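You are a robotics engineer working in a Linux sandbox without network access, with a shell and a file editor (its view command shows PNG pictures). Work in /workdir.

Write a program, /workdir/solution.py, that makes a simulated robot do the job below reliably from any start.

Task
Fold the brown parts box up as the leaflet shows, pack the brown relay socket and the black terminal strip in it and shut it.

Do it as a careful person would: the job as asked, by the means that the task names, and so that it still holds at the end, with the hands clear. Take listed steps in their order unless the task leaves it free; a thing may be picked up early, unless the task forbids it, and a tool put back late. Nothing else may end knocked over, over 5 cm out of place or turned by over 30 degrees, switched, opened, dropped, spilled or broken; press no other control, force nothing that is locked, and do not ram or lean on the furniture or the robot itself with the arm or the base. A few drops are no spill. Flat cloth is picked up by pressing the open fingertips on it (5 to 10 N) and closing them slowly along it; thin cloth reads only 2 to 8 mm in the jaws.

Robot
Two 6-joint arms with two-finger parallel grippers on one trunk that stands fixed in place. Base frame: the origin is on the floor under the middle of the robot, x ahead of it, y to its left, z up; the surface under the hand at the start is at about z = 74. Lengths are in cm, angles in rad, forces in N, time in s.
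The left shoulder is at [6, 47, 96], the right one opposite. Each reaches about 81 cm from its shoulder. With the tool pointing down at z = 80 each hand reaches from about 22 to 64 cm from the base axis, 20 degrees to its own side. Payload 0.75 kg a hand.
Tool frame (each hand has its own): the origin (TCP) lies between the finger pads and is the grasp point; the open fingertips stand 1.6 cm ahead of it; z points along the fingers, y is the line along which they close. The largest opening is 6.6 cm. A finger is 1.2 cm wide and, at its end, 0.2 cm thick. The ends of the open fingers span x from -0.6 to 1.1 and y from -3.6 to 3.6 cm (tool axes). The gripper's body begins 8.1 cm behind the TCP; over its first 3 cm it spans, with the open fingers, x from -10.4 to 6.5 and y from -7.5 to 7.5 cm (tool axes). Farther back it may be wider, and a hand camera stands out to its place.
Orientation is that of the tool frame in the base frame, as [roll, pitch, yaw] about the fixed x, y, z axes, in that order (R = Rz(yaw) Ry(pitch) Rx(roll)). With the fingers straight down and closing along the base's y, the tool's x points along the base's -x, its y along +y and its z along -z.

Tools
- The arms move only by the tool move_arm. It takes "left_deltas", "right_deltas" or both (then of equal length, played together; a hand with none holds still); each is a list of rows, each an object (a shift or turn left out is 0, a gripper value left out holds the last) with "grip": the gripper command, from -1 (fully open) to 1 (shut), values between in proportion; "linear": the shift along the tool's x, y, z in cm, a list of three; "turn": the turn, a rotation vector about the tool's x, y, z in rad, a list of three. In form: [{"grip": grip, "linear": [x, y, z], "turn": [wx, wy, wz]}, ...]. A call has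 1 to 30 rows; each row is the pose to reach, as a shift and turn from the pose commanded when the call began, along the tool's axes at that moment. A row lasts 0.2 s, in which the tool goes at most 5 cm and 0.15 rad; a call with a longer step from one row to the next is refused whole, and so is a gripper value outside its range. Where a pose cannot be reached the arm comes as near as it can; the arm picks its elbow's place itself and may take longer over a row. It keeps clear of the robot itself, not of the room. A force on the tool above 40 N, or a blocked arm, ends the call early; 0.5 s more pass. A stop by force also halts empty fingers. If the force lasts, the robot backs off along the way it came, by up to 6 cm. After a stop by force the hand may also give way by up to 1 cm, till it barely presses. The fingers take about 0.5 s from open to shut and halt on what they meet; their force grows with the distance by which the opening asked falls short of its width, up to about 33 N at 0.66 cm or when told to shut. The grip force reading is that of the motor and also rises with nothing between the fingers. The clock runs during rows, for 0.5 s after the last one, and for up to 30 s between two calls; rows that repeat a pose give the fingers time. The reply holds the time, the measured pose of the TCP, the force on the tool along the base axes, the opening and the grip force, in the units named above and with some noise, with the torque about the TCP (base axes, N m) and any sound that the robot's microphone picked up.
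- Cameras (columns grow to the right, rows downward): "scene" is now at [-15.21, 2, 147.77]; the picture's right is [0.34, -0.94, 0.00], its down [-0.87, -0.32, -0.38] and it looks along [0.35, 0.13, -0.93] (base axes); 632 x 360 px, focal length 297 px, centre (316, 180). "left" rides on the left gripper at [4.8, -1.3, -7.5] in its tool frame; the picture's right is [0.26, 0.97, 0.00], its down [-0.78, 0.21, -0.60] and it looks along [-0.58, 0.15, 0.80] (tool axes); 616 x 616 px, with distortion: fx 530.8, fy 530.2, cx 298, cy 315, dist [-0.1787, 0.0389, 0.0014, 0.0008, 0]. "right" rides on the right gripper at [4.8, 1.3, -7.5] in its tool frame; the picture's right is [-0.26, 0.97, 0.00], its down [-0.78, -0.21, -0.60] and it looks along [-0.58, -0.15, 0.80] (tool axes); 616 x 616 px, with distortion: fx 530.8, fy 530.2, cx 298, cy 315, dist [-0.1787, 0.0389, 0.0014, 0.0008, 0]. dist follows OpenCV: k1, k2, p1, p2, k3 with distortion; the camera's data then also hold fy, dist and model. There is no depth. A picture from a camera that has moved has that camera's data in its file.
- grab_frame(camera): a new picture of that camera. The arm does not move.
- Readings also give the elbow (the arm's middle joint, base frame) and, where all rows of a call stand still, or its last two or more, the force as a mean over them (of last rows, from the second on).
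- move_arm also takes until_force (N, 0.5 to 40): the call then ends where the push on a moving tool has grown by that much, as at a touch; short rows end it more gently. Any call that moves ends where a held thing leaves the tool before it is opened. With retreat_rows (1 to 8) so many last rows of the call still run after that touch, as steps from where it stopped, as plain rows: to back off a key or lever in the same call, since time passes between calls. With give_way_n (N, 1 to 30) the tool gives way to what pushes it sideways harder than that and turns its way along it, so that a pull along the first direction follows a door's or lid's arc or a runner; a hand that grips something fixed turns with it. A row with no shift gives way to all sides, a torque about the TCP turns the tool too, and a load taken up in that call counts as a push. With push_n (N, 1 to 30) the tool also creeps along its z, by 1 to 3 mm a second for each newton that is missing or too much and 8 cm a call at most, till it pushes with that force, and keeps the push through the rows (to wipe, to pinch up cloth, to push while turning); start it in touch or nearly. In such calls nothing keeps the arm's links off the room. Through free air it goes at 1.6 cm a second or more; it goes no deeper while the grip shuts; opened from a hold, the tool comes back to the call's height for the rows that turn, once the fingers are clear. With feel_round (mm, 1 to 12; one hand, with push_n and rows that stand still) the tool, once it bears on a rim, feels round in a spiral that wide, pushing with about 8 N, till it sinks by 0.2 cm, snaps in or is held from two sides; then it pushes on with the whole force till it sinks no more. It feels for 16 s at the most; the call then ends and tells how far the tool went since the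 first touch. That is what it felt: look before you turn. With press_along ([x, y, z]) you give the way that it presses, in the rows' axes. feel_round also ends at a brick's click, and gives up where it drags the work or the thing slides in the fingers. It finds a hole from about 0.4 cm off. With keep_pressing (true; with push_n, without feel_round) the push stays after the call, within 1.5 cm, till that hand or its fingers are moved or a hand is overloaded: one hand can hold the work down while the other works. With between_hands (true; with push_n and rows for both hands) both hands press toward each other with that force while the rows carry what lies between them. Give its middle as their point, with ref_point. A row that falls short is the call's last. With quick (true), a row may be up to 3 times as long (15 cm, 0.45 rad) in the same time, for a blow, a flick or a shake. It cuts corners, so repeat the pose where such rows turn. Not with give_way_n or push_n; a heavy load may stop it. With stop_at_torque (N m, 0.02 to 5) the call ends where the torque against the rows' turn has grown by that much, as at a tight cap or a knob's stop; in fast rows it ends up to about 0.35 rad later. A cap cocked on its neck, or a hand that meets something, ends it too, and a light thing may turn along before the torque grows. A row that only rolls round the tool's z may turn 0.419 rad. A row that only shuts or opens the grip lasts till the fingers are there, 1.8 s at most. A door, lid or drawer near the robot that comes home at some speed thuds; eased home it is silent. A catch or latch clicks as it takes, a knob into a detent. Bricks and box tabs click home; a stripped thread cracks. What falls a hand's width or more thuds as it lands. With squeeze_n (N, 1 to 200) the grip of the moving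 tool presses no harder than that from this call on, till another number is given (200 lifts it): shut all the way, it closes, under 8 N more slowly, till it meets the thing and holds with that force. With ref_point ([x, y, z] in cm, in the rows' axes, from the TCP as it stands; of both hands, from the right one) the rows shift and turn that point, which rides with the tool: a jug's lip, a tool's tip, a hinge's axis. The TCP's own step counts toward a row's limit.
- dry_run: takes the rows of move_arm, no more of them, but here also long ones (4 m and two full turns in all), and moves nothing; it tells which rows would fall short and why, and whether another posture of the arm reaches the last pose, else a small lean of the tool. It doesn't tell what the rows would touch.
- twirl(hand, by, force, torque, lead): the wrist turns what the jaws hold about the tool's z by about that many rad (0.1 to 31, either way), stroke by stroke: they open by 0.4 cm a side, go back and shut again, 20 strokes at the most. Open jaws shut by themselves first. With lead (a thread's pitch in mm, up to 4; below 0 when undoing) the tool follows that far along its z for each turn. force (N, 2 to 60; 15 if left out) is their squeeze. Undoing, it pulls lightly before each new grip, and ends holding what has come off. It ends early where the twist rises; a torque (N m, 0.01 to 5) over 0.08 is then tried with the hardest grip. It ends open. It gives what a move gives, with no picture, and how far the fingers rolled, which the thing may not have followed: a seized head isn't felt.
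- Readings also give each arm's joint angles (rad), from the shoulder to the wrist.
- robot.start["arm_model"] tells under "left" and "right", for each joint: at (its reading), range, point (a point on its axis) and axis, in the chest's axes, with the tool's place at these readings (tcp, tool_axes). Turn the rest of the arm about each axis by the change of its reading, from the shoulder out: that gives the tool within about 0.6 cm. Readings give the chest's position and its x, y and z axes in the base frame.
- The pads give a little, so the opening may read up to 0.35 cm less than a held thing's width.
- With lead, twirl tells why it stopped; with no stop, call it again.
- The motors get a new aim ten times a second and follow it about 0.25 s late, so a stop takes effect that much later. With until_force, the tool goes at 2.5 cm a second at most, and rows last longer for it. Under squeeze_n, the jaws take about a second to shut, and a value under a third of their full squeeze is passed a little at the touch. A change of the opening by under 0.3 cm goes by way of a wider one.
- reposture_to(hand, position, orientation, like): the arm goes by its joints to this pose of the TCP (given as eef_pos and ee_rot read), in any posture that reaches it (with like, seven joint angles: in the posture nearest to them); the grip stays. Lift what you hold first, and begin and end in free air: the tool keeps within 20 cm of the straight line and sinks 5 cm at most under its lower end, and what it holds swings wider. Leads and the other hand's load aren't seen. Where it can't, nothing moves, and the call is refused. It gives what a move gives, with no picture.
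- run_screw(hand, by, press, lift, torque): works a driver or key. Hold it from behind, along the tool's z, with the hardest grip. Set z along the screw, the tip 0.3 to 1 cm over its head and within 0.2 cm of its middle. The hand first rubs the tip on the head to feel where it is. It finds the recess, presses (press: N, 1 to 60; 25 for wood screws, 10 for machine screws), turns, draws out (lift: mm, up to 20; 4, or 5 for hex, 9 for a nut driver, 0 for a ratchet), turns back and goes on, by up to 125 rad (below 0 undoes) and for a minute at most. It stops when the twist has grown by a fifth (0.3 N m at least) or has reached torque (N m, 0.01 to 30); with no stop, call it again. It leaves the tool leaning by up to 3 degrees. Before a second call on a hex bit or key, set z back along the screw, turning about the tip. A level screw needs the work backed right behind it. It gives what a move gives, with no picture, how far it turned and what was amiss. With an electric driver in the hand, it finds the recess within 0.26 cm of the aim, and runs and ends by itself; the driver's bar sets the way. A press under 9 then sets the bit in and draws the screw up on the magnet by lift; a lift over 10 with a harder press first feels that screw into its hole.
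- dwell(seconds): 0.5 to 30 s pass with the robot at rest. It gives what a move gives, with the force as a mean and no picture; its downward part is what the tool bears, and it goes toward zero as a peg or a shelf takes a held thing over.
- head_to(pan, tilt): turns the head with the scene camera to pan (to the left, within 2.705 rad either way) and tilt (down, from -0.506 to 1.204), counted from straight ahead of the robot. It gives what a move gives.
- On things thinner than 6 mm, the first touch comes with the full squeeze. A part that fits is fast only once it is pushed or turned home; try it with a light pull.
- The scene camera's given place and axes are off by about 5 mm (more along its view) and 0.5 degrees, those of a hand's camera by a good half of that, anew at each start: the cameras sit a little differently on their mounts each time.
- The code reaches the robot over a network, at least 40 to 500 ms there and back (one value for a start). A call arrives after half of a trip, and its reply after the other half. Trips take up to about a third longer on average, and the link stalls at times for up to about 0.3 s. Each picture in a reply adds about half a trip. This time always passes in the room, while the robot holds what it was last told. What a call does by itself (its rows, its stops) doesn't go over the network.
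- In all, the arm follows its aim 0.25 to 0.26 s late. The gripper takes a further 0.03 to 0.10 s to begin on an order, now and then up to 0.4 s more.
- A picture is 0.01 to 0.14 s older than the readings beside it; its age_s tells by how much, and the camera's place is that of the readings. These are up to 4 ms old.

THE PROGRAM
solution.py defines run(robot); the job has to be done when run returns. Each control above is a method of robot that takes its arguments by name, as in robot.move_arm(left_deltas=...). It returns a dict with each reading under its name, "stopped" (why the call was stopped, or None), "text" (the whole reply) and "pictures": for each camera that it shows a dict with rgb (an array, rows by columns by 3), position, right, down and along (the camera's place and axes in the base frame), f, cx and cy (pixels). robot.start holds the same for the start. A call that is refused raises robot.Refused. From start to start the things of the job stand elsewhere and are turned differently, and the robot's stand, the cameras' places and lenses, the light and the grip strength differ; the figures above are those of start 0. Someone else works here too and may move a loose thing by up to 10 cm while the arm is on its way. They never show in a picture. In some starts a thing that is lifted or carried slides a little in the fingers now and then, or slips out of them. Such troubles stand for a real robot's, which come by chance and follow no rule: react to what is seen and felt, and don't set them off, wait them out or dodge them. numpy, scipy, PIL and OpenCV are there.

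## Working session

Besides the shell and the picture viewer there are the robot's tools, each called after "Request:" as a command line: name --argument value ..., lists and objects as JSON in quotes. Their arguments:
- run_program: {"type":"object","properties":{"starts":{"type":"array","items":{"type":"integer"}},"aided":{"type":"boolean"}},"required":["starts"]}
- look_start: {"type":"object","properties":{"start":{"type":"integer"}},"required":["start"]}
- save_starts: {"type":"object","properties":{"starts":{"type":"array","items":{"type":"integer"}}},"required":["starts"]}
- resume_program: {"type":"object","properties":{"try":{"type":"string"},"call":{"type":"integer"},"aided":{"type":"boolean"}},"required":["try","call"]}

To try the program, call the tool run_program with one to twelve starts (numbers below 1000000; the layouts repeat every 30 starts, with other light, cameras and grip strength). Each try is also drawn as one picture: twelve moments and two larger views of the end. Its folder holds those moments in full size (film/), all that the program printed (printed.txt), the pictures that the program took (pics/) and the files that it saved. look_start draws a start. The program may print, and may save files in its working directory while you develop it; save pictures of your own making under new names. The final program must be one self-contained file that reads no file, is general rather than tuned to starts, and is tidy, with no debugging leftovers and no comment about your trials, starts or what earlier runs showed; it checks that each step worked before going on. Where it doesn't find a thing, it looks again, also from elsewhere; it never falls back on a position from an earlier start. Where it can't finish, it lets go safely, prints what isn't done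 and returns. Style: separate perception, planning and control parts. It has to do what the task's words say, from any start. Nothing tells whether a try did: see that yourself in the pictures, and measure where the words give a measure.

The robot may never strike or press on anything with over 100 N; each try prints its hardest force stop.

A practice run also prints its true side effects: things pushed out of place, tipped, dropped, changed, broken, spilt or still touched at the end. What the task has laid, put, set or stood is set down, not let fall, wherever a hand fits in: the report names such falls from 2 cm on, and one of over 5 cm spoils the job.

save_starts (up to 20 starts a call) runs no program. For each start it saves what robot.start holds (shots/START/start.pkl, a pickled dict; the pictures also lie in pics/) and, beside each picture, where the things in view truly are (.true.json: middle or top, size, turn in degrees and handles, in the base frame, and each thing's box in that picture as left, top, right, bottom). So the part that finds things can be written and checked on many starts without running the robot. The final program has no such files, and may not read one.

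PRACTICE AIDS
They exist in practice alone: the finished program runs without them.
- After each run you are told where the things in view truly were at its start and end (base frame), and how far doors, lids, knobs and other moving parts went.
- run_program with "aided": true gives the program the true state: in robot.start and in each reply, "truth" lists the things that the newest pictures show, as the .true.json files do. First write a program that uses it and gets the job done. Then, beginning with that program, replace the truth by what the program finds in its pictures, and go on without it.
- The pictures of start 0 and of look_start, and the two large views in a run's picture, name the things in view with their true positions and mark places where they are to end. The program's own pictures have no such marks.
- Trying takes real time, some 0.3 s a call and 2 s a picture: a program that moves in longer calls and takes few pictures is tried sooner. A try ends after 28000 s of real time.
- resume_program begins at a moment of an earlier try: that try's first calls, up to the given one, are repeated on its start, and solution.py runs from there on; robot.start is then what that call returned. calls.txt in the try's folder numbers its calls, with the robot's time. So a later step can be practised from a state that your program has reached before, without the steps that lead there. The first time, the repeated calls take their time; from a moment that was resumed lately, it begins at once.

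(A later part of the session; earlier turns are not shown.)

```bash
cd /workdir && cat src/d_control.py; cat src/a_base.py
```

```text
# ======================================================================
# Control
# ======================================================================

class Arm:
    """One arm. Its commands lead the wanted pose by the joints' sag and friction and by the wanted force."""

    STIFFNESS = np.array([85, 220, 220, 25, 55, 10]) * 100.0       # N cm / rad
    SAG = np.array([0, 2.5, 2.3, 10, 7.5, 0]) * 1e-3               # rad per N m of the arm's weight
    FRICTION = np.array([4.5, 4, 9.5, 2.5, 2.5, 6]) * 1e-3         # rad
    LOAD_FRICTION = np.array([0, 1.15, 0, 2, 1.2, 0]) * 1e-3       # rad per N m
    BLOCKED = 0.9                                                  # cm of lag that friction alone does not explain

    def __init__(self, body, name):
        self.body, self.name = body, name
        self.nominal = self.kin = Kinematics(body.reading['arm_model'][name])
        self.way = Way(NONE, np.eye(3), OPEN)
        self.q, self.command = None, None
        self.lead, self.trim = np.zeros(6), np.zeros(6)

    def read(self, key):
        return self.body.reading[f'{self.name}_{key}']

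    def measured_joints(self):
        rot = Rotation.from_euler('xyz', self.read('ee_rot')).as_matrix()
        return self.nominal.inverse(np.array(self.read('eef_pos')), rot, np.array(self.read('joint angles'))[JOINTS])[0]

    def measured(self):
        return Way(*self.kin.forward(self.measured_joints())[:2], self.read('finger_gap'))

    def sync(self):
        """Command the present pose outright, so that the rows that follow have a known origin; False if that was stopped."""
        self.q = self.measured_joints()
        self.way = self.measured().but(gap=self.way.gap)
        self.lead, self.trim = np.zeros(6), np.zeros(6)
        pos, rot, _ = self.nominal.forward(self.q - self.SAG * self.kin.weight(self.q))
        self.command = Way(pos, rot, self.way.gap)
        try:
            self.body.note(self.body.robot.reposture_to(
                hand=self.name, position=pos.tolist(), orientation=Rotation.from_matrix(rot).as_euler('xyz').tolist(),
                like=self.read('joint angles')))
            return not self.body.reading['stopped']
        except self.body.robot.Refused:
            self.command = Way(*self.nominal.forward(self.q)[:2], self.way.gap)
            return True

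    def calibrate(self, offsets):
        self.kin = Kinematics(self.nominal.model, offsets)
        self.way = Way(*self.kin.forward(self.q)[:2], self.way.gap, self.way.force)

    def solve(self, rows):
        """Joint angles along rows, or None if one of them is out of reach."""
        q, path = self.q, []
        for way in rows:
            q, reached = self.kin.inverse(way.pos, way.rot, q)
            if not reached:
                return None
            path.append(q)
        return path

    def dead_band(self, weight):
        return self.FRICTION + self.LOAD_FRICTION * np.abs(weight)

    def aim(self, way, q):
        """The pose to command so that the joints come to q and the fingertips exert the way's force."""
        weight = self.kin.weight(q)
        band = self.dead_band(weight)
        self.lead = np.clip(self.lead + 3 * (q - self.q), -band, band)
        self.trim = self.trim * np.exp(-np.abs(q - self.q) / 0.15)
        self.way, self.q = way, q
        jac = self.kin.forward(q)[2]
        torque = jac[:3].T @ way.force + jac[3:].T @ np.cross(1.6 * way.rot[:, 2], way.force)
        aim = q + self.lead + self.trim - self.SAG * weight + torque / self.STIFFNESS
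        return Way(*self.nominal.forward(np.clip(aim, *self.kin.limits.T))[:2], way.gap)

    def deltas(self, aims):
        pos, rot = self.command.pos, self.command.rot
        self.command = aims[-1]
        return [{'grip': float(np.clip(1 - 2 * aim.gap / OPEN, -1, 1)), 'linear': (rot.T @ (aim.pos - pos)).tolist(),
                 'turn': log_rot(rot.T @ aim.rot).tolist()} for aim in aims]

    def go(self, *ways, step=3.5, rest=0, **options):
        rows = interpolate(self.way, ways, step)
        self.body.play({self: rows + rows[-1:] * rest}, **options)

    def route(self, way):
        """Rows to a far pose, along a straight line in joint space."""
        goal = self.kin.posture(way.pos, way.rot)
        if goal is None:
            raise Trouble(f'the {self.name} hand cannot reach')
        fine = [self.kin.forward(q)[:2] for q in np.linspace(self.q, goal, 21)]
        pace = max(max(np.linalg.norm(b[0] - a[0]) / 3.8, np.linalg.norm(log_rot(a[1].T @ b[1])) / 0.135)
                   for a, b in zip(fine, fine[1:]))
        count = max(1, math.ceil(20 * max(pace, np.abs(goal - self.q).max() / 20 / 0.25)))
        return [Way(*self.kin.forward(q)[:2], way.gap) for q in np.linspace(self.q, goal, count + 1)[1:]]

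    def travel(self, way, *then, step=3.5):
        self.body.play({self: self.route(way) + interpolate(way, then, step)})

    def lag(self):
        return np.linalg.norm(self.measured().pos - self.way.pos)

    def settle(self, tolerance=0.15):
        """Take out what the joints' friction has left of the way."""
        for _ in range(3):
            if not tolerance < self.lag() < self.BLOCKED:
                return
            miss = self.q - self.measured_joints()
            miss[np.abs(miss) < 0.001] = 0
            edge = 0.8 * self.dead_band(self.kin.weight(self.q)) * np.sign(miss)
            stuck = (edge - self.lead) * miss > 0
            self.trim += np.where(stuck, 0.5, 1) * miss
            self.lead = np.where(stuck, edge, self.lead)
            self.go(self.way)

    def press(self, way, force, **options):
        """Come down on what lies at way and bear on it with that force."""
        touch = way.but(-0.15 * UP, force=NONE)
        self.go(touch, touch, way.but(force=-force * UP), step=0.5, rest=1, **options)
        for _ in range(8):
            height, borne = self.measured().pos[2] - self.way.pos[2], self.read('wrist_force')[2] > 0.3 * force
            if abs(height) > 0.15 or not borne:
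                self.go(self.way.but(shift=(height if borne else min(height, -0.3)) * UP))
            if borne and height > -0.04 * force:
                return
        raise Trouble(f'the {self.name} hand found nothing to press on')

    def lift(self, by=9):
        self.go(self.way.but(0.6 * UP, force=NONE), self.way.but(by * UP, force=NONE))


class Body:
    """The robot with both arms; plays rows and keeps the last readings."""

    def __init__(self, robot):
        self.robot, self.reading, self.clicks = robot, robot.start, 0
        self.left, self.right = Arm(self, 'left'), Arm(self, 'right')
        self.sync()

    def note(self, reply):
        self.reading = reply
        self.clicks += reply['text'].count('click')

    def sync(self):
        for _ in range(3):
            if all([self.left.sync(), self.right.sync()]):
                return

    def play(self, rows, patient=True, **options):
        """Play rows for one hand or both. They go on where card has left the jaws or, once, the other hand was jolted."""
        count = max(len(r) for r in rows.values())
        rows = {arm: r + r[-1:] * (count - len(r)) for arm, r in rows.items()}
        joints = {arm: arm.solve(r) for arm, r in rows.items()}
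        for arm in rows:
            if joints[arm] is None:
                raise Trouble(f'the {arm.name} hand cannot reach')
        aims, source = {arm: [arm.command] for arm in rows}, []
        for k in range(count):
            goal = {arm: arm.aim(rows[arm][k], joints[arm][k]) for arm in rows}
            steps = np.array([distance(aims[arm][-1], goal[arm]) for arm in rows]) / (4.9, 0.147)
            parts = max(1, math.ceil(steps.max()))
            source += [k] * parts
            for arm in rows:
                aims[arm] += between(aims[arm][-1], goal[arm], parts)
        for k in range(0, len(source), 30):
            deltas = {f'{arm.name}_deltas': arm.deltas(aims[arm][k + 1:k + 31]) for arm in rows}
            try:
                self.note(self.robot.move_arm(**deltas, **options))
                stopped, text = self.reading['stopped'], self.reading['text']
            except self.robot.Refused as refusal:
                stopped = text = str(refusal)
            if stopped or 'out of reach' in text:
                idle = {arm: arm.way for arm in (self.left, self.right) if arm not in rows}
                self.sync()
                for arm, way in idle.items():
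                    arm.go(way)
                row = stopped and re.search(r'row (\d+)', stopped)
                jolt = row and patient and any(f'{arm.name} hand' in stopped for arm in idle)
                if jolt or row and 'left the tool' in stopped:
                    done = source[min(len(source) - 1, k + int(row.group(1)))]
                    rest = {arm: interpolate(arm.way, r[done:], 3.8) for arm, r in rows.items()}
                    return self.play(rest, patient=patient and not jolt, **options)
                raise Trouble(f'a move ended early: {stopped or "out of reach"}')

    def both(self, left, right, step=3.5, **options):
        self.play({self.left: interpolate(self.left.way, left, step),
                   self.right: interpolate(self.right.way, right, step)}, **options)

    def travel(self, left, right):
        self.play({self.left: self.left.route(left), self.right: self.right.route(right)})

    def wait(self, seconds):
        self.note(self.robot.dwell(seconds=seconds))
import math
import re
from contextlib import suppress
from functools import partial
from itertools import chain

import cv2
import numpy as np
from scipy.spatial.transform import Rotation

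# ======================================================================
# Geometry (cm, N, s; angles of folds and leans in degrees)
# ======================================================================

UP = np.array([0.0, 0.0, 1.0])
NONE = np.zeros(3)
TABLE = 74.0
CARD = 0.3
OPEN = 6.6


def unit(v):
    v = np.asarray(v, float)
    return v / np.linalg.norm(v)


def sin(deg):
    return math.sin(math.radians(deg))


def cos(deg):
    return math.cos(math.radians(deg))


def wrap(deg, period=360.0):
    return (deg + period / 2) % period - period / 2


def rodrigues(axis, rad):
    x, y, z = axis
    c, s = math.cos(rad), math.sin(rad)
    k = 1 - c
    return np.array([[c + x * x * k, x * y * k - z * s, x * z * k + y * s],
                     [y * x * k + z * s, c + y * y * k, y * z * k - x * s],
                     [z * x * k - y * s, z * y * k + x * s, c + z * z * k]])


def turn(axis, deg):
    return rodrigues(axis, math.radians(deg))


def exp_rot(v):
    angle = math.sqrt(v[0] ** 2 + v[1] ** 2 + v[2] ** 2)
    return rodrigues(np.asarray(v) / angle, angle) if angle > 1e-14 else np.eye(3)


def log_rot(rot):
    return Rotation.from_matrix(rot).as_rotvec()


def nearest_rot(matrix):
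    u, _, v = np.linalg.svd(matrix)
    return u @ v


def upright(x_axis):
    """Tool orientation with the fingers straight down and the tool's x along x_axis."""
    x = unit([x_axis[0], x_axis[1], 0.0])
    return np.column_stack([x, np.cross(-UP, x), -UP])


def leaned(rot, toward, deg):
    """rot with the gripper's body leaned by deg toward a horizontal direction."""
    return turn(unit(np.cross(UP, toward)), deg) @ rot


def _panels():
    """The blank: name -> (parent, point on the crease, outward direction, outline).

    Its frame lies in the middle of the base: u points to the front wall, w = z x u.
    """
    def strip(u0, w0, u1, w1):
        return [(u0, -w0), (u1, -w1), (u1, w1), (u0, w0)]

    panels = {
        'base': (None, None, None, strip(-7.7, 9.15, 7.65, 9.15)),
        'front': ('base', (7.65, 0), (1, 0), strip(7.65, 9.25, 13.15, 9.25)),
        'top': ('front', (13.15, 0), (1, 0), strip(13.15, 9.1, 13.8, 9.0)),
        'inner': ('top', (13.8, 0), (1, 0), strip(13.8, 8.88, 19.25, 8.62)),
        'back': ('base', (-7.7, 0), (-1, 0), strip(-7.7, 9.25, -13.2, 9.25)),
        'lid': ('back', (-13.2, 0), (-1, 0), strip(-13.2, 8.6, -27.4, 8.6)),
        'flap': ('lid', (-27.4, 0), (-1, 0), strip(-27.4, 8.3, -32.15, 7.05)),
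    }
    ear = [(7.3, 9.5), (13.33, 9.5), (13.33, 13.5), (11.3, 14.48), (7.3, 14.48)]
    wing = [(-13.68, 8.6), (-14.27, 10.12), (-15.3, 11.3), (-16.9, 12.46), (-18.92, 13.41),
            (-24.95, 13.42), (-26.8, 8.6)]
    for s in (1, -1):
        panels['side', s] = ('base', (0, 9.15 * s), (0, s),
                             [(-7.3, 9.15 * s), (7.3, 9.15 * s), (7.3, 14.68 * s), (-7.3, 14.68 * s)])
        panels['wing', s] = ('lid', (0, 8.6 * s), (0, s), [(u, w * s) for u, w in wing])
        for e in (1, -1):
            panels['ear', s, e] = (('side', s), (7.3 * e, 0), (e, 0), [(u * e, w * s) for u, w in ear])
    return panels


PANELS = _panels()
NEAR, FAR = 1, -1      # sign of w
FRONT, BACK = 1, -1    # sign of u


class Box:
    """Where the box lies and how far each crease is folded."""

    def __init__(self, x, y, heading, folds=None):
        self.x, self.y, self.heading = float(x), float(y), float(heading)
        self.folds = dict(folds) if folds else {name: 0.0 for name in PANELS if name != 'base'}
        self.rot = turn(UP, self.heading)
        self.U, self.W = self.rot[:, 0], self.rot[:, 1]
        self.origin = np.array([self.x, self.y, TABLE])

    def placed(self, x, y, heading):
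        return Box(x, y, heading, self.folds)

    def toward(self, goal, share):
        origin = self.origin + share * (goal.origin - self.origin)
        return self.placed(origin[0], origin[1], self.heading + share * wrap(goal.heading - self.heading))

    def folded(self, folds):
        return Box(self.x, self.y, self.heading, {**self.folds, **folds})

    def at(self, u, w, z):
        return self.origin + self.rot @ np.array([u, w, z], float)

    def frames(self):
        """For each panel (rot, shift) from flat coordinates (z = 0 in mid card) to the base frame."""
        frames = {'base': (self.rot, self.origin + CARD / 2 * UP)}
        for name, (parent, point, out, _) in PANELS.items():
            if parent:
                rot, shift = frames[parent]
                fold = turn((out[1], -out[0], 0), self.folds[name])
                pivot = np.array([point[0], point[1], 0.0])
                frames[name] = (rot @ fold, shift + rot @ (pivot - fold @ pivot))
        return frames

    def point(self, panel, u, w, z=0.0):
        rot, shift = self.frames()[panel]
        return rot @ np.array([u, w, z], float) + shift

    def holds(self, point):
        u, w, _ = (point - self.origin) @ self.rot
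        return abs(u) < 7.5 and abs(w) < 9

    def corners(self):
        return [np.array([(u, w, 0) for u, w in PANELS[name][3]]) @ rot.T + shift
                for name, (rot, shift) in self.frames().items()]


class Part:
    """A part that stands on a level; its size is along its heading and across it."""

    def __init__(self, centre, level, heading, size):
        self.foot, self.heading, self.size = np.array([centre[0], centre[1], level], float), heading, size


JOINTS = [0, 1, 3, 4, 5, 6]


class Kinematics:
    """An arm's chain, in terms of its joint readings; offsets say how far the true angles differ."""

    def __init__(self, model, offsets=0.0):
        chest = np.array([0, 0, 96.0])
        self.model = model
        self.home = np.array(model['at'])[JOINTS] - offsets
        self.limits = np.array(model['range'])[JOINTS]
        self.points = np.array(model['point'])[JOINTS] + chest
        self.axes = np.array([unit(model['axis'][j]) for j in JOINTS])
        self.tcp = np.array(model['tcp']) + chest
        self.tool = nearest_rot(np.array(model['tool_axes']).T)
        self.shoulder = self.points[1]

    def chain(self, q):
        """TCP, tool orientation, and the joints' axes and places."""
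        rot, shift, axes, points = np.eye(3), np.zeros(3), [], []
        for axis, point, angle in zip(self.axes, self.points, q - self.home):
            axes.append(rot @ axis)
            points.append(rot @ point + shift)
            step = rodrigues(axis, angle)
            shift = shift + rot @ (point - step @ point)
            rot = rot @ step
        return rot @ self.tcp + shift, rot @ self.tool, np.array(axes), np.array(points)

    def forward(self, q):
        pos, rot, axes, points = self.chain(q)
        return pos, rot, np.vstack([np.cross(axes, pos - points).T, axes.T])

    def weight(self, q):
        """The torque (N m) of the arm's own weight at each joint."""
        tcp, _, axes, points = self.chain(q)
        torque = np.zeros(6)
        for last, mass, middle in ((1, 0.8, (points[1] + points[2]) / 2), (2, 0.9, (points[2] + points[4]) / 2),
                                   (5, 0.9, 0.6 * points[4] + 0.4 * tcp)):
            torque[:last + 1] += 0.098 * mass * np.sum(np.cross(middle - points, -UP) * axes, axis=1)[:last + 1]
        return torque

    def inverse(self, pos, rot, q):
        """Joint angles near q for a pose, and whether they reach it."""
        q = np.array(q, float)
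        weight = np.array([1, 1, 1, 20, 20, 20.0])
        for _ in range(40):
            p, r, jac = self.forward(q)
            error = np.r_[pos - p, log_rot(rot @ r.T)] * weight
            if np.linalg.norm(error) < 2e-3:
                break
            jac = jac * weight[:, None]
            step = np.linalg.solve(jac.T @ jac + 0.3 * np.eye(6), jac.T @ error)
            q = np.clip(q + step * min(1, 0.4 / np.abs(step).max()), *self.limits.T)
        return q, np.linalg.norm(error) < 0.05 and q[2] > 0.15

    def posture(self, pos, rot):
        """The plainest joint angles for a pose (wrist least twisted), or None if it is out of reach."""
        reach = pos - 20 * rot[:, 2] - self.shoulder
        rest = self.tcp - self.shoulder
        swing = math.atan2(reach[1], reach[0]) - math.atan2(rest[1], rest[0])
        found = []
        for twist, roll in ((0, 0), (0, 2.2), (0, -2.2), (1.3, -1.3), (-1.3, 1.3)):
            q, reached = self.inverse(pos, rot, [self.home[0] + swing * self.axes[0][2], 0.6, 1.7, twist, 0.7, roll])
            if reached:
                found.append(q)
                if abs(q[3]) < 1.6 and abs(q[5]) < 2.7:
                    break
        return min(found, key=lambda q: abs(q[3]) + 3 * max(0, abs(q[5]) - 2.7), default=None)


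class Trouble(Exception):
    """A step did not go as it should."""


class Way:
    """A waypoint: TCP pose, opening, and the force that the fingertips are to exert there."""

    def __init__(self, pos, rot, gap, force=NONE):
        self.pos, self.rot, self.gap, self.force = np.asarray(pos, float), rot, gap, force

    def but(self, shift=NONE, gap=None, force=None):
        return Way(self.pos + shift, self.rot, self.gap if gap is None else gap,
                   self.force if force is None else force)

    def tip(self, toward=None):
        return self.pos + tip_offset(self.rot, self.gap, toward)

    def turned(self, pivot, rot):
        return Way(pivot + rot @ (self.pos - pivot), rot @ self.rot, self.gap, self.force)


def tip_offset(rot, gap, toward=None):
    """From the TCP to the tip of the finger on the side `toward` (None: midway between the tips)."""
    side = 0.0 if toward is None else np.sign(rot[:, 1] @ toward)
    return rot @ np.array([0.27, side * gap / 2, 1.6])


def tip_at(point, rot, gap, toward=None, force=NONE):
    return Way(point - tip_offset(rot, gap, toward), rot, gap, force)


def distance(a, b):
    """The shift (cm) and the turn (rad) between two waypoints."""
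    return np.linalg.norm(b.pos - a.pos), np.linalg.norm(log_rot(a.rot.T @ b.rot))


def between(a, b, count):
    """count even steps from waypoint a to b."""
    spin = log_rot(a.rot.T @ b.rot)
    return [Way(a.pos + t * (b.pos - a.pos), a.rot @ exp_rot(t * spin), a.gap + t * (b.gap - a.gap),
                a.force + t * (b.force - a.force)) for t in np.arange(1, count + 1) / count]


def interpolate(start, ways, step):
    rows = []
    for way in ways:
        shift, spin = distance(start, way)
        need = max(shift / step, spin / 0.125, abs(way.gap - start.gap) / 2.2, np.linalg.norm(way.force - start.force) / 10)
        rows += between(start, way, max(1, math.ceil(need - 1e-6)))
        start = way
    return rows
```

```bash
cd /workdir && cat dev/harness.py dev/probe.py dev/st.py dev/mk.py; ls runs/061_start36 runs/061_start41
```

```text
# ---------------- development harness (not part of the final program) ----------------
import pickle, base64, io, sys
np.set_printoptions(precision=2, suppress=True, linewidth=200)
FAKE = False; RESUME = None; LAST = 99; LOG = []; QUIET = True
TN = {'right side': ('side', 1), 'left side': ('side', -1), 'right front ear': ('ear', 1, 1), 'left front ear': ('ear', -1, 1),
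      'right back ear': ('ear', 1, -1), 'left back ear': ('ear', -1, -1), 'front wall': 'front', 'wall top': 'top', 'inner wall': 'inner',
      'back wall': 'back', 'lid': 'lid', 'right lid wing': ('wing', 1), 'left lid wing': ('wing', -1), 'lid flap': 'flap'}
def short(k):
    return k[:2] if isinstance(k, str) else k[0][0] + 'NF'[k[1] < 0] + ('fb'[k[2] < 0] if len(k) > 2 else '')
def log(*a):
    with open('log.txt', 'a') as f: f.write(' '.join(map(str, a)) + '\n')
_print = print
def print(*a):
    log('!!', *a); _print(*a)
def where():
    f = sys._getframe(); names = []
    while f:
        if f.f_code.co_name in vars(Job) and f.f_code.co_name not in ('work', 'look', 'observe', '__init__') and isinstance(f.f_locals.get('self'), Job): names.append(f'{f.f_code.co_name}')
        f = f.f_back
    return '<'.join(names[:2])
class Spy:
    def __init__(s, robot):
        s.r = robot; s.start = robot.start; s.n = 0; s.T = {}; s.Refused = robot.Refused; s.t = 0; s.take(robot.start); s.fresh = {}
    def take(s, r):
        t = r.get('truth'); t = t['things'] if isinstance(t, dict) else t or []
        s.fresh = {x['name']: x for x in t}; s.T.update(s.fresh)
    def __getattr__(s, name):
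        f = getattr(s.r, name)
        def call(**kw):
            try: r = f(**kw)
            except s.Refused as e: log('REFUSED', name, e); raise
            s.n += 1; s.t = r.get('t', s.t)
            if name == 'grab_frame': s.take(r)
            else:
                s.last = r
                extra = [l for l in r['text'].split('\n') if l and not l.startswith(('t:', 'left_', 'right_', 'chest', 'head', 'truth')) and 'joints allow' not in l]
                extra = [l for l in extra if 'stops so far' not in l or 'stopped' in l]
                if extra and name in ('move_arm', 'reposture_to') or 'heard' in r['text']: log(f'  >>[{s.n}]', where(), ' | '.join(extra)[:250])
            return r
        return call
    def true_box(s):
        if 'brown parts box' not in s.T: return None
        t = s.T['brown parts box']; b = Box(t['centre'][0], t['centre'][1], wrap(t['yaw'] - 90))
        for n, x in s.T.items():
            if n[16:] in TN: b.folds[TN[n[16:]]] = x['now']
        return b
def state(b): return (b.x, b.y, b.heading, b.folds) if b else None
def tell(job, tag, keys=()):
    spy = job.body.robot; t = spy.true_box(); b = job.box
    if b is None: return
    if t is None: return log(f'#{spy.n} t{spy.t:.0f} {tag} ({b.x:.1f},{b.y:.1f},{b.heading:.0f})', ' '.join(f'{short(k)}={b.folds[k]:.0f}' for k in keys))
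    keys = list(dict.fromkeys([*keys, *[k for k in b.folds if abs(b.folds[k] - t.folds[k]) > 8]])); tilt = spy.T['brown parts box']['tilt']
    log(f'#{spy.n} t{spy.t:.0f} {tag} ({t.x:.1f}{b.x - t.x:+.2f},{t.y:.1f}{b.y - t.y:+.2f},{t.heading:.0f}{wrap(b.heading - t.heading):+.1f}' + (f',tilt{tilt}' if tilt else '') + ')',
        ' '.join(f'{short(k)}{t.folds[k]:.0f}{b.folds[k] - t.folds[k]:+.0f}' for k in keys))
_observe, _look, _play = Job.observe, Job.look, Body.play
def observe(self, *doubts, hand=None):
    if FAKE: return
    before = state(self.box)
    try: _observe(self, *doubts, hand=hand)
    finally:
        tell(self, where() + ('+' + hand.name[0] if hand else ''), [k for d in doubts for k in d])
        keep(dict(kind='observe', n=self.body.robot.n, where=where(), before=before, after=state(self.box), doubts=doubts, hand=hand and hand.name))
def keep(item):
    with open('log.pkl', 'ab') as f: pickle.dump(item, f)
def look(self, camera):
    v = _look(self, camera); spy = self.body.robot
    keep(dict(kind='look', n=spy.n, where=where(), cam=camera, joints=v.joints, gap=v.kin and getattr(self.body, camera).read('finger_gap'), errors=self.eyes.errors, gains=self.eyes.gains,
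              box=state(self.box), true=state(spy.true_box()), T={k: x for k, x in spy.T.items() if not k.startswith('brown parts box ')}))
    return v
def play(self, rows, **options):
    try: _play(self, rows, **options)
    finally:
        if not FAKE:
            for arm in rows:
                m = arm.measured()
                with open('moves.txt', 'a') as f: f.write(f"{self.robot.n} {where()} {arm.name[0]} tip{m.tip().round(1)} e{(m.pos - arm.way.pos).round(2)} r{np.degrees(log_rot(m.rot @ arm.way.rot.T)).round(1)} F{arm.read('wrist_force')} g{m.gap} f{arm.read('finger_force')}\n")
Job.observe, Job.look, Body.play = observe, look, play
_find = find_parts
def find_parts(view, *a):
    ps = _find(view, *a); T = JOB.body.robot.T; out = []
    for p in ps:
        k = min([k for k in T if 'socket' in k or 'strip' in k], key=lambda k: np.linalg.norm(p.foot[:2] - T[k]['centre'][:2]), default=None)
        d = p.foot[:2] - T[k]['centre'][:2] if k else np.array([99, 99])
        out.append(f"{k[6:9]}{d.round(1)}h{wrap(p.heading - T[k]['yaw'], 90):.0f}z{p.foot[2]:.0f}s{p.size.round(1)}" if np.linalg.norm(d) < 3 else f'?{p.foot.round(0)}')
    log(f'  parts#{JOB.body.robot.n}', view.camera, *out)
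    return ps
_there = is_there
def is_there(view, part):
    spots = np.reshape(np.meshgrid(*[np.linspace(-0.25, 0.25, 7) * size for size in part.size], [1.0]), (3, -1)).T
    rgb = view.colours(view.project(spots @ turn(UP, part.heading).T + part.foot)); rgb = rgb[rgb[:, 0] >= 0]
    log(f'  there#{JOB.body.robot.n}', len(rgb), np.mean((yellowness(rgb) < 0.11) & ~is_table(rgb)).round(2)); return _there(view, part)
def dump_state(job):
    class P(pickle.Pickler):
        def reducer_override(s, o):
            if isinstance(o, type) and globals().get(o.__name__) is o and o.__module__ == Box.__module__: return eval, (o.__name__,)
            return NotImplemented
    f = io.BytesIO(); P(f).dump(job); return f.getvalue()
def save_state(job, index, what):
    spy = job.body.robot; job.body.robot = None; rd = job.body.reading
    job.body.reading = {k: v for k, v in rd.items() if k not in ('pictures', 'truth')}
    st = dump_state(job); job.body.robot = spy; job.body.reading = rd
    if not FAKE: pickle.dump((st, index, spy.n, spy.T), open(f'state_{index}.pkl', 'wb'))
    log(f'== {index} {what} call {spy.n} t{spy.t:.0f}')
def load_state(robot):
    class U(pickle.Unpickler):
        def find_class(s, m, n):
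            return (lambda name: globals()[name]) if n == 'eval' else super().find_class(m, n)
    st, index, n, T = pickle.loads(base64.b64decode(RESUME))
    job = U(io.BytesIO(st)).load(); spy = Spy(robot); spy.T = T; spy.n = n; spy.last = job.body.reading; job.body.robot = spy
    return job, index
def run(robot):
    global JOB
    JOB, first = load_state(robot) if RESUME else (Job(Spy(robot)), 0)
    steps = JOB.steps()
    for index, step in list(enumerate(steps))[first:]:
        save_state(JOB, index, step[0])
        if index > LAST: return
        try: JOB.work(*step)
        except Trouble:
            JOB.withdraw(); print('Not done from', index, step[0]); return
        if index == 1 and not FAKE:
            for c, e in JOB.eyes.errors.items(): log('  ', c, e[:3], np.degrees(e[3:6]), np.degrees(e[6:]))
            tell(JOB, 'calibrated'); log('  ', vars(JOB.places))
    print('DONE')

PROBE = globals().get('PROBE', ('shut',))
_play2 = Body.play
def play2(self, rows, **options):
    try: _play2(self, rows, **options)
    finally:
        if where().split('<')[0] in PROBE:
            self.robot.grab_frame(camera='scene'); t = self.robot.true_box(); arm = list(rows)[-1]; m = arm.measured()
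            log(f'   probe#{self.robot.n} {arm.name[0]} e{(m.pos - arm.way.pos).round(1)} F{arm.read("wrist_force")} ({t.x:.1f},{t.y:.1f},{t.heading:.0f},t{self.robot.T["brown parts box"]["tilt"]})', *[f'{short(k)}{t.folds[k]:.0f}' for k in ('back', 'lid', 'flap', ('wing', 1), ('wing', -1), ('side', 1), ('side', -1), ('ear', 1, -1), ('ear', -1, -1))])
Body.play = play2
# load a saved job state offline:  from st import *; job=ls('051_start9',5)
import pickle,base64,io,sys,glob,json,os
import numpy as np
_src=''.join(open(f).read() for f in sorted(glob.glob('/workdir/src/*.py')))+open('/workdir/dev/harness.py').read()
exec(_src,globals()); print=_print
def ls(run,i):
    global RESUME
    RESUME=base64.b64encode(open(f'/workdir/runs/{run}/state_{i}.pkl','rb').read())
    class R: start={}; Refused=Exception
    return load_state(R())[0]
def records(run):
    out=[]
    with open(f'/workdir/runs/{run}/log.pkl','rb') as f:
        while True:
            try: out.append(pickle.load(f))
            except EOFError: return out
def picture(run,n,cam):
    from PIL import Image
    f=glob.glob(f'/workdir/runs/{run}/pics/*{n:03d}_{cam}.png')[0]; j=json.load(open(f[:-4]+'.json')); return j,np.array(Image.open(f).convert('RGB'))
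def view_of(run,rec,job):
    "rebuild the View of a 'look' record"
    from PIL import Image
    fs=sorted(glob.glob(f'/workdir/runs/{run}/pics/*_{rec["cam"]}.png'),key=lambda x:int(os.path.basename(x).split('_')[0]))
    ns=[r['n'] for r in records(run) if r['kind']=='look' and r['cam']==rec['cam']]; f=fs[1+ns.index(rec['n'])]
    pic=json.load(open(f[:-4]+'.json')); pic['rgb']=np.array(Image.open(f).convert('RGB'))
    e=Eyes(); e.errors=rec['errors']; e.gains=rec['gains']
    if rec['cam']=='scene': return e.view('scene',pic)
    return e.view(rec['cam'],pic,getattr(job,rec['cam']).nominal,rec['joints'],rec['gap'])
def montage(ims,n=3,tags=None):
    ims=[np.ascontiguousarray(np.clip(i,0,255).astype(np.uint8)) for i in ims]
    for im,t in zip(ims,tags or []): cv2.putText(im,str(t),(4,16),0,0.5,(255,0,0),1)
    while len(ims)%n: ims.append(ims[0]*0)
    cv2.imwrite('/workdir/tmp/s.png',np.vstack([np.hstack(ims[i:i+n]) for i in range(0,len(ims),n)])[...,::-1])
# build solution.py: mk.py [final] [last=N] [resume=RUN:step] [extra.py]
import sys,glob,base64,pickle
A=sys.argv[1:]; fs=sorted(glob.glob('/workdir/src/*.py'))+([] if 'final' in A else ['/workdir/dev/harness.py'])+[a for a in A if a.endswith('.py')]
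s=''.join(open(f).read() for f in fs)
for a in A:
    if a.startswith('last='): s+=f'\nLAST={a[5:]}\n'
    if a.startswith('resume='):
        run,stage=a[7:].split(':'); d=glob.glob(f'/workdir/runs/{run}*')[0]; raw=open(f'{d}/state_{stage}.pkl','rb').read()
        s+=f'\nRESUME={base64.b64encode(raw)!r}\n'; print('resume',d.split('/')[-1],'call',pickle.loads(raw)[2])
open('/workdir/solution.py','w').write(s); compile(s,'solution.py','exec')
runs/061_start36:
calls.txt
film
film.png
log.pkl
log.txt
moves.txt
pics
printed.txt
solution.py
state_0.pkl
state_1.pkl
state_10.pkl
state_11.pkl
state_12.pkl
state_13.pkl
state_14.pkl
state_2.pkl
state_3.pkl
state_4.pkl
state_5.pkl
state_6.pkl
state_7.pkl
state_8.pkl
state_9.pkl

runs/061_start41:
calls.txt
film
film.png
log.pkl
log.txt
moves.txt
pics
printed.txt
solution.py
state_0.pkl
state_1.pkl
state_10.pkl
state_11.pkl
state_12.pkl
state_13.pkl
state_14.pkl
state_2.pkl
state_3.pkl
state_4.pkl
state_5.pkl
state_6.pkl
state_7.pkl
state_8.pkl
state_9.pkl
```

```bash
cd /workdir
for s in 36 41; do echo "=== $s"; sed -n '/== 9 /,$p' runs/061_start$s/log.txt | cut -c1-220; done
```

```text
=== 36
== 9 folding a wing call 254 t532
#260 t576 fold_wing (35.5+0.41,-12.1-0.22,91-0.7) ba3+38 li27-6 fl-21+16 wN92-4
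== 10 folding a wing call 260 t576
#266 t617 fold_wing (35.3+0.42,-12.2-0.17,90-0.4) ba3+28 li22+0 fl-21+6 wF93-2
== 11 folding the flap call 266 t617
#272 t636 fold_flap (35.4+0.35,-12.2-0.20,90-0.4) ba3+29 li30-6 fl53+40
== 12 packing a part call 272 t636
#275 t643 pack (35.3+0.41,-12.1-0.21,90-0.2) fl53+40
  parts#276 scene rel[ 0.5 -0.2]h2z75s[4.6 3.2] ter[0.6 0. ]h-5z75s[2.1 2. ] ?[ 65. -28.  75.] ?[ 84. -30.  75.]
  parts#278 left rel[ 0.5 -0.2]h1z75s[5.  4.4]
  there#281 49 0.98
== 13 packing a part call 291 t669
#293 t674 pack (35.0+0.42,-12.0-0.20,91-0.4) fl53+40
  parts#294 scene rel[-0.3  0.1]h-0z75s[4.4 3.9] ter[ 0.7 -0. ]h-6z75s[2.2 2.1] ?[ 84. -30.  75.]
  parts#296 left ter[ 0.3 -0.1]h-2z75s[4.5 3.3] ?[59.  3. 74.]
  there#298 49 1.0
== 14 shutting the lid call 310 t703
#311 t703 shut (35.0+0.36,-12.0-0.20,91-0.6) ba30+7 li29-12 fl53+44
#313 t707 confirm<hold_wall (35.0+0.39,-12.0-0.21,91-0.7) li29-12 fl53+44
#319 t723 confirm<shut (35.2+0.39,-11.9-0.29,92-1.3) li29-12 fl53+44
#323 t734 shut (35.2+0.45,-11.9-0.38,92-1.7) ba90+2 li59-0 fl53+70
#337 t779 shut (35.5+0.48,-10.8-0.06,91-0.6) ba49-3 li52+3 fl24+64
#338 t779 shut (35.5+0.48,-10.8-0.08,91-0.6) ba49-3 li52+2 fl24+64
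#340 t787 confirm<take (35.5+0.48,-10.8-0.05,91-0.6) fl24+64
#347 t796 bring<shut (35.0+0.38,-12.4-0.08,90-0.1) fl24+64
#349 t801 confirm<hold_wall (35.0+0.37,-12.4-0.12,90-0.1) fl24+64
#352 t805 confirm<shut (35.0+0.37,-12.4-0.13,90-0.1) fl24+64
  >>[354] shut stopped in row 8 (right hand): the force on the tool passed its limit at 42 N (the readings are from after the stop); the commanded pose is now the measured one
!! shutting the lid: a move ended early: stopped in row 8 (right hand): the force on the tool passed its limit at 42 N (the readings are from after the stop); the commanded pose is now the measured one
#364 t829 review (35.3+0.44,-10.2-0.13,97-0.3) ba49+0 li53-0 fl24+3
#365 t829 shut (35.3+0.43,-10.2-0.12,97-0.2) ba49-0 li53+0 fl24+2
#367 t838 confirm<take (35.3+0.42,-10.2-0.08,97-0.2) 
#374 t846 bring<shut (35.1+0.48,-12.3-0.18,91-1.0) 
#376 t850 confirm<hold_wall (35.1+0.47,-12.3-0.19,91-0.9) 
#379 t854 confirm<shut (35.1+0.47,-12.3-0.17,91-0.9) 
  >>[381] shut stopped in row 9 (right hand): the force on the tool passed its limit at 45 N (the readings are from after the stop); the commanded pose is now the measured one
!! shutting the lid: a move ended early: stopped in row 9 (right hand): the force on the tool passed its limit at 45 N (the readings are from after the stop); the commanded pose is now the measured one
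#391 t879 review (35.6+0.49,-10.3-0.16,98-0.2) ba50-3 li53+4 fl24+0
!! Not done from 14 shutting the lid
=== 41
== 9 folding a wing call 259 t491
#266 t535 fold_wing (36.1+0.00,-9.8-0.00,91-0.4) ba38+1 li27-1 fl-20+8 wN91-4
== 10 folding a wing call 266 t535
#273 t576 fold_wing (36.0+0.05,-9.8+0.04,91-0.4) ba38-4 li25-2 fl-21+9 wF93+1
== 11 folding the flap call 273 t576
#281 t595 fold_flap (36.1-0.01,-9.7-0.08,92-1.1) ba38-5 li30-6 fl52+17
== 12 packing a part call 281 t595
#284 t602 pack (36.0+0.08,-9.7-0.08,92-0.9) fl52+17
  parts#285 scene ter[-0.1 -0.1]h1z75s[3.4 2.2] rel[-0.3 -0.1]h-2z75s[4.5 3.4]
  parts#287 left ter[ 0.4 -0.2]h1z75s[4.8 3.2] rel[-0.9 -0.2]h1z75s[4.8 2.2]
  there#290 49 1.0
== 13 packing a part call 305 t628
#307 t633 pack (36.0+0.09,-9.7-0.07,92-0.9) fl52+17
  parts#308 scene ter[-0.6  0.1]h-0z75s[3.6 2.2] rel[-0.3 -0.1]h-3z75s[4.3 3.3]
  parts#310 left rel[ 0.4 -0.2]h1z75s[5.  4.8]
  there#314 49 0.96
== 14 shutting the lid call 326 t659
#327 t659 shut (36.4+0.02,-9.6-0.12,91-0.9) ba30+4 li30-6 fl52+16
#329 t664 confirm<hold_wall (36.4+0.02,-9.6-0.12,91-0.9) fl52+16
#335 t679 confirm<shut (36.6+0.08,-9.5-0.06,92-1.1) fl52+16
#341 t690 shut (36.6+0.08,-9.5+0.07,92-0.3) ba90+0 li60+0 fl52+3
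#355 t731 shut (36.7+0.03,-8.2+0.02,92+0.0) ba49+1 li52-0 fl22+81
#356 t731 shut (36.7+0.02,-8.2+0.03,92+0.0) ba49+0 li52+0 fl22+80
#358 t739 confirm<take (36.7+0.03,-8.2+0.08,92-0.1) fl22+80
#365 t747 bring<shut (35.5+0.09,-10.2+0.01,90+0.1) fl22+80
#367 t751 confirm<hold_wall (35.5+0.09,-10.2-0.01,90-0.2) fl22+80
#372 t756 confirm<shut (35.5+0.10,-10.2-0.02,90-0.2) fl22+80
  >>[374] shut stopped in row 8 (right hand): the force on the tool passed its limit at 47 N (the readings are from after the stop); the commanded pose is now the measured one
!! shutting the lid: a move ended early: stopped in row 8 (right hand): the force on the tool passed its limit at 47 N (the readings are from after the stop); the commanded pose is now the measured one
#384 t779 review (36.3+0.05,-8.4-0.09,98+0.2) ba50+2 li54-2 fl22+82
#385 t779 shut (36.3+0.06,-8.4-0.08,98+0.1) ba50+1 li54-1 fl22+79
#387 t788 confirm<take (36.3+0.06,-8.4-0.01,98+0.1) fl22+79
#395 t795 bring<shut (35.8+0.11,-9.8+0.03,91-0.9) fl22+79
#397 t799 confirm<hold_wall (35.8+0.09,-9.8-0.02,91-0.8) fl22+79
#400 t803 confirm<shut (35.8+0.10,-9.8+0.05,91-0.9) fl22+79
  >>[402] shut stopped in row 9 (right hand): the force on the tool passed its limit at 43 N (the readings are from after the stop); the commanded pose is now the measured one
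!! shutting the lid: a move ended early: stopped in row 9 (right hand): the force on the tool passed its limit at 43 N (the readings are from after the stop); the commanded pose is now the measured one
#412 t826 review (36.8+0.04,-7.8+0.00,100+0.0) ba50-1 li54+2 fl22+0
!! Not done from 14 shutting the lid
```

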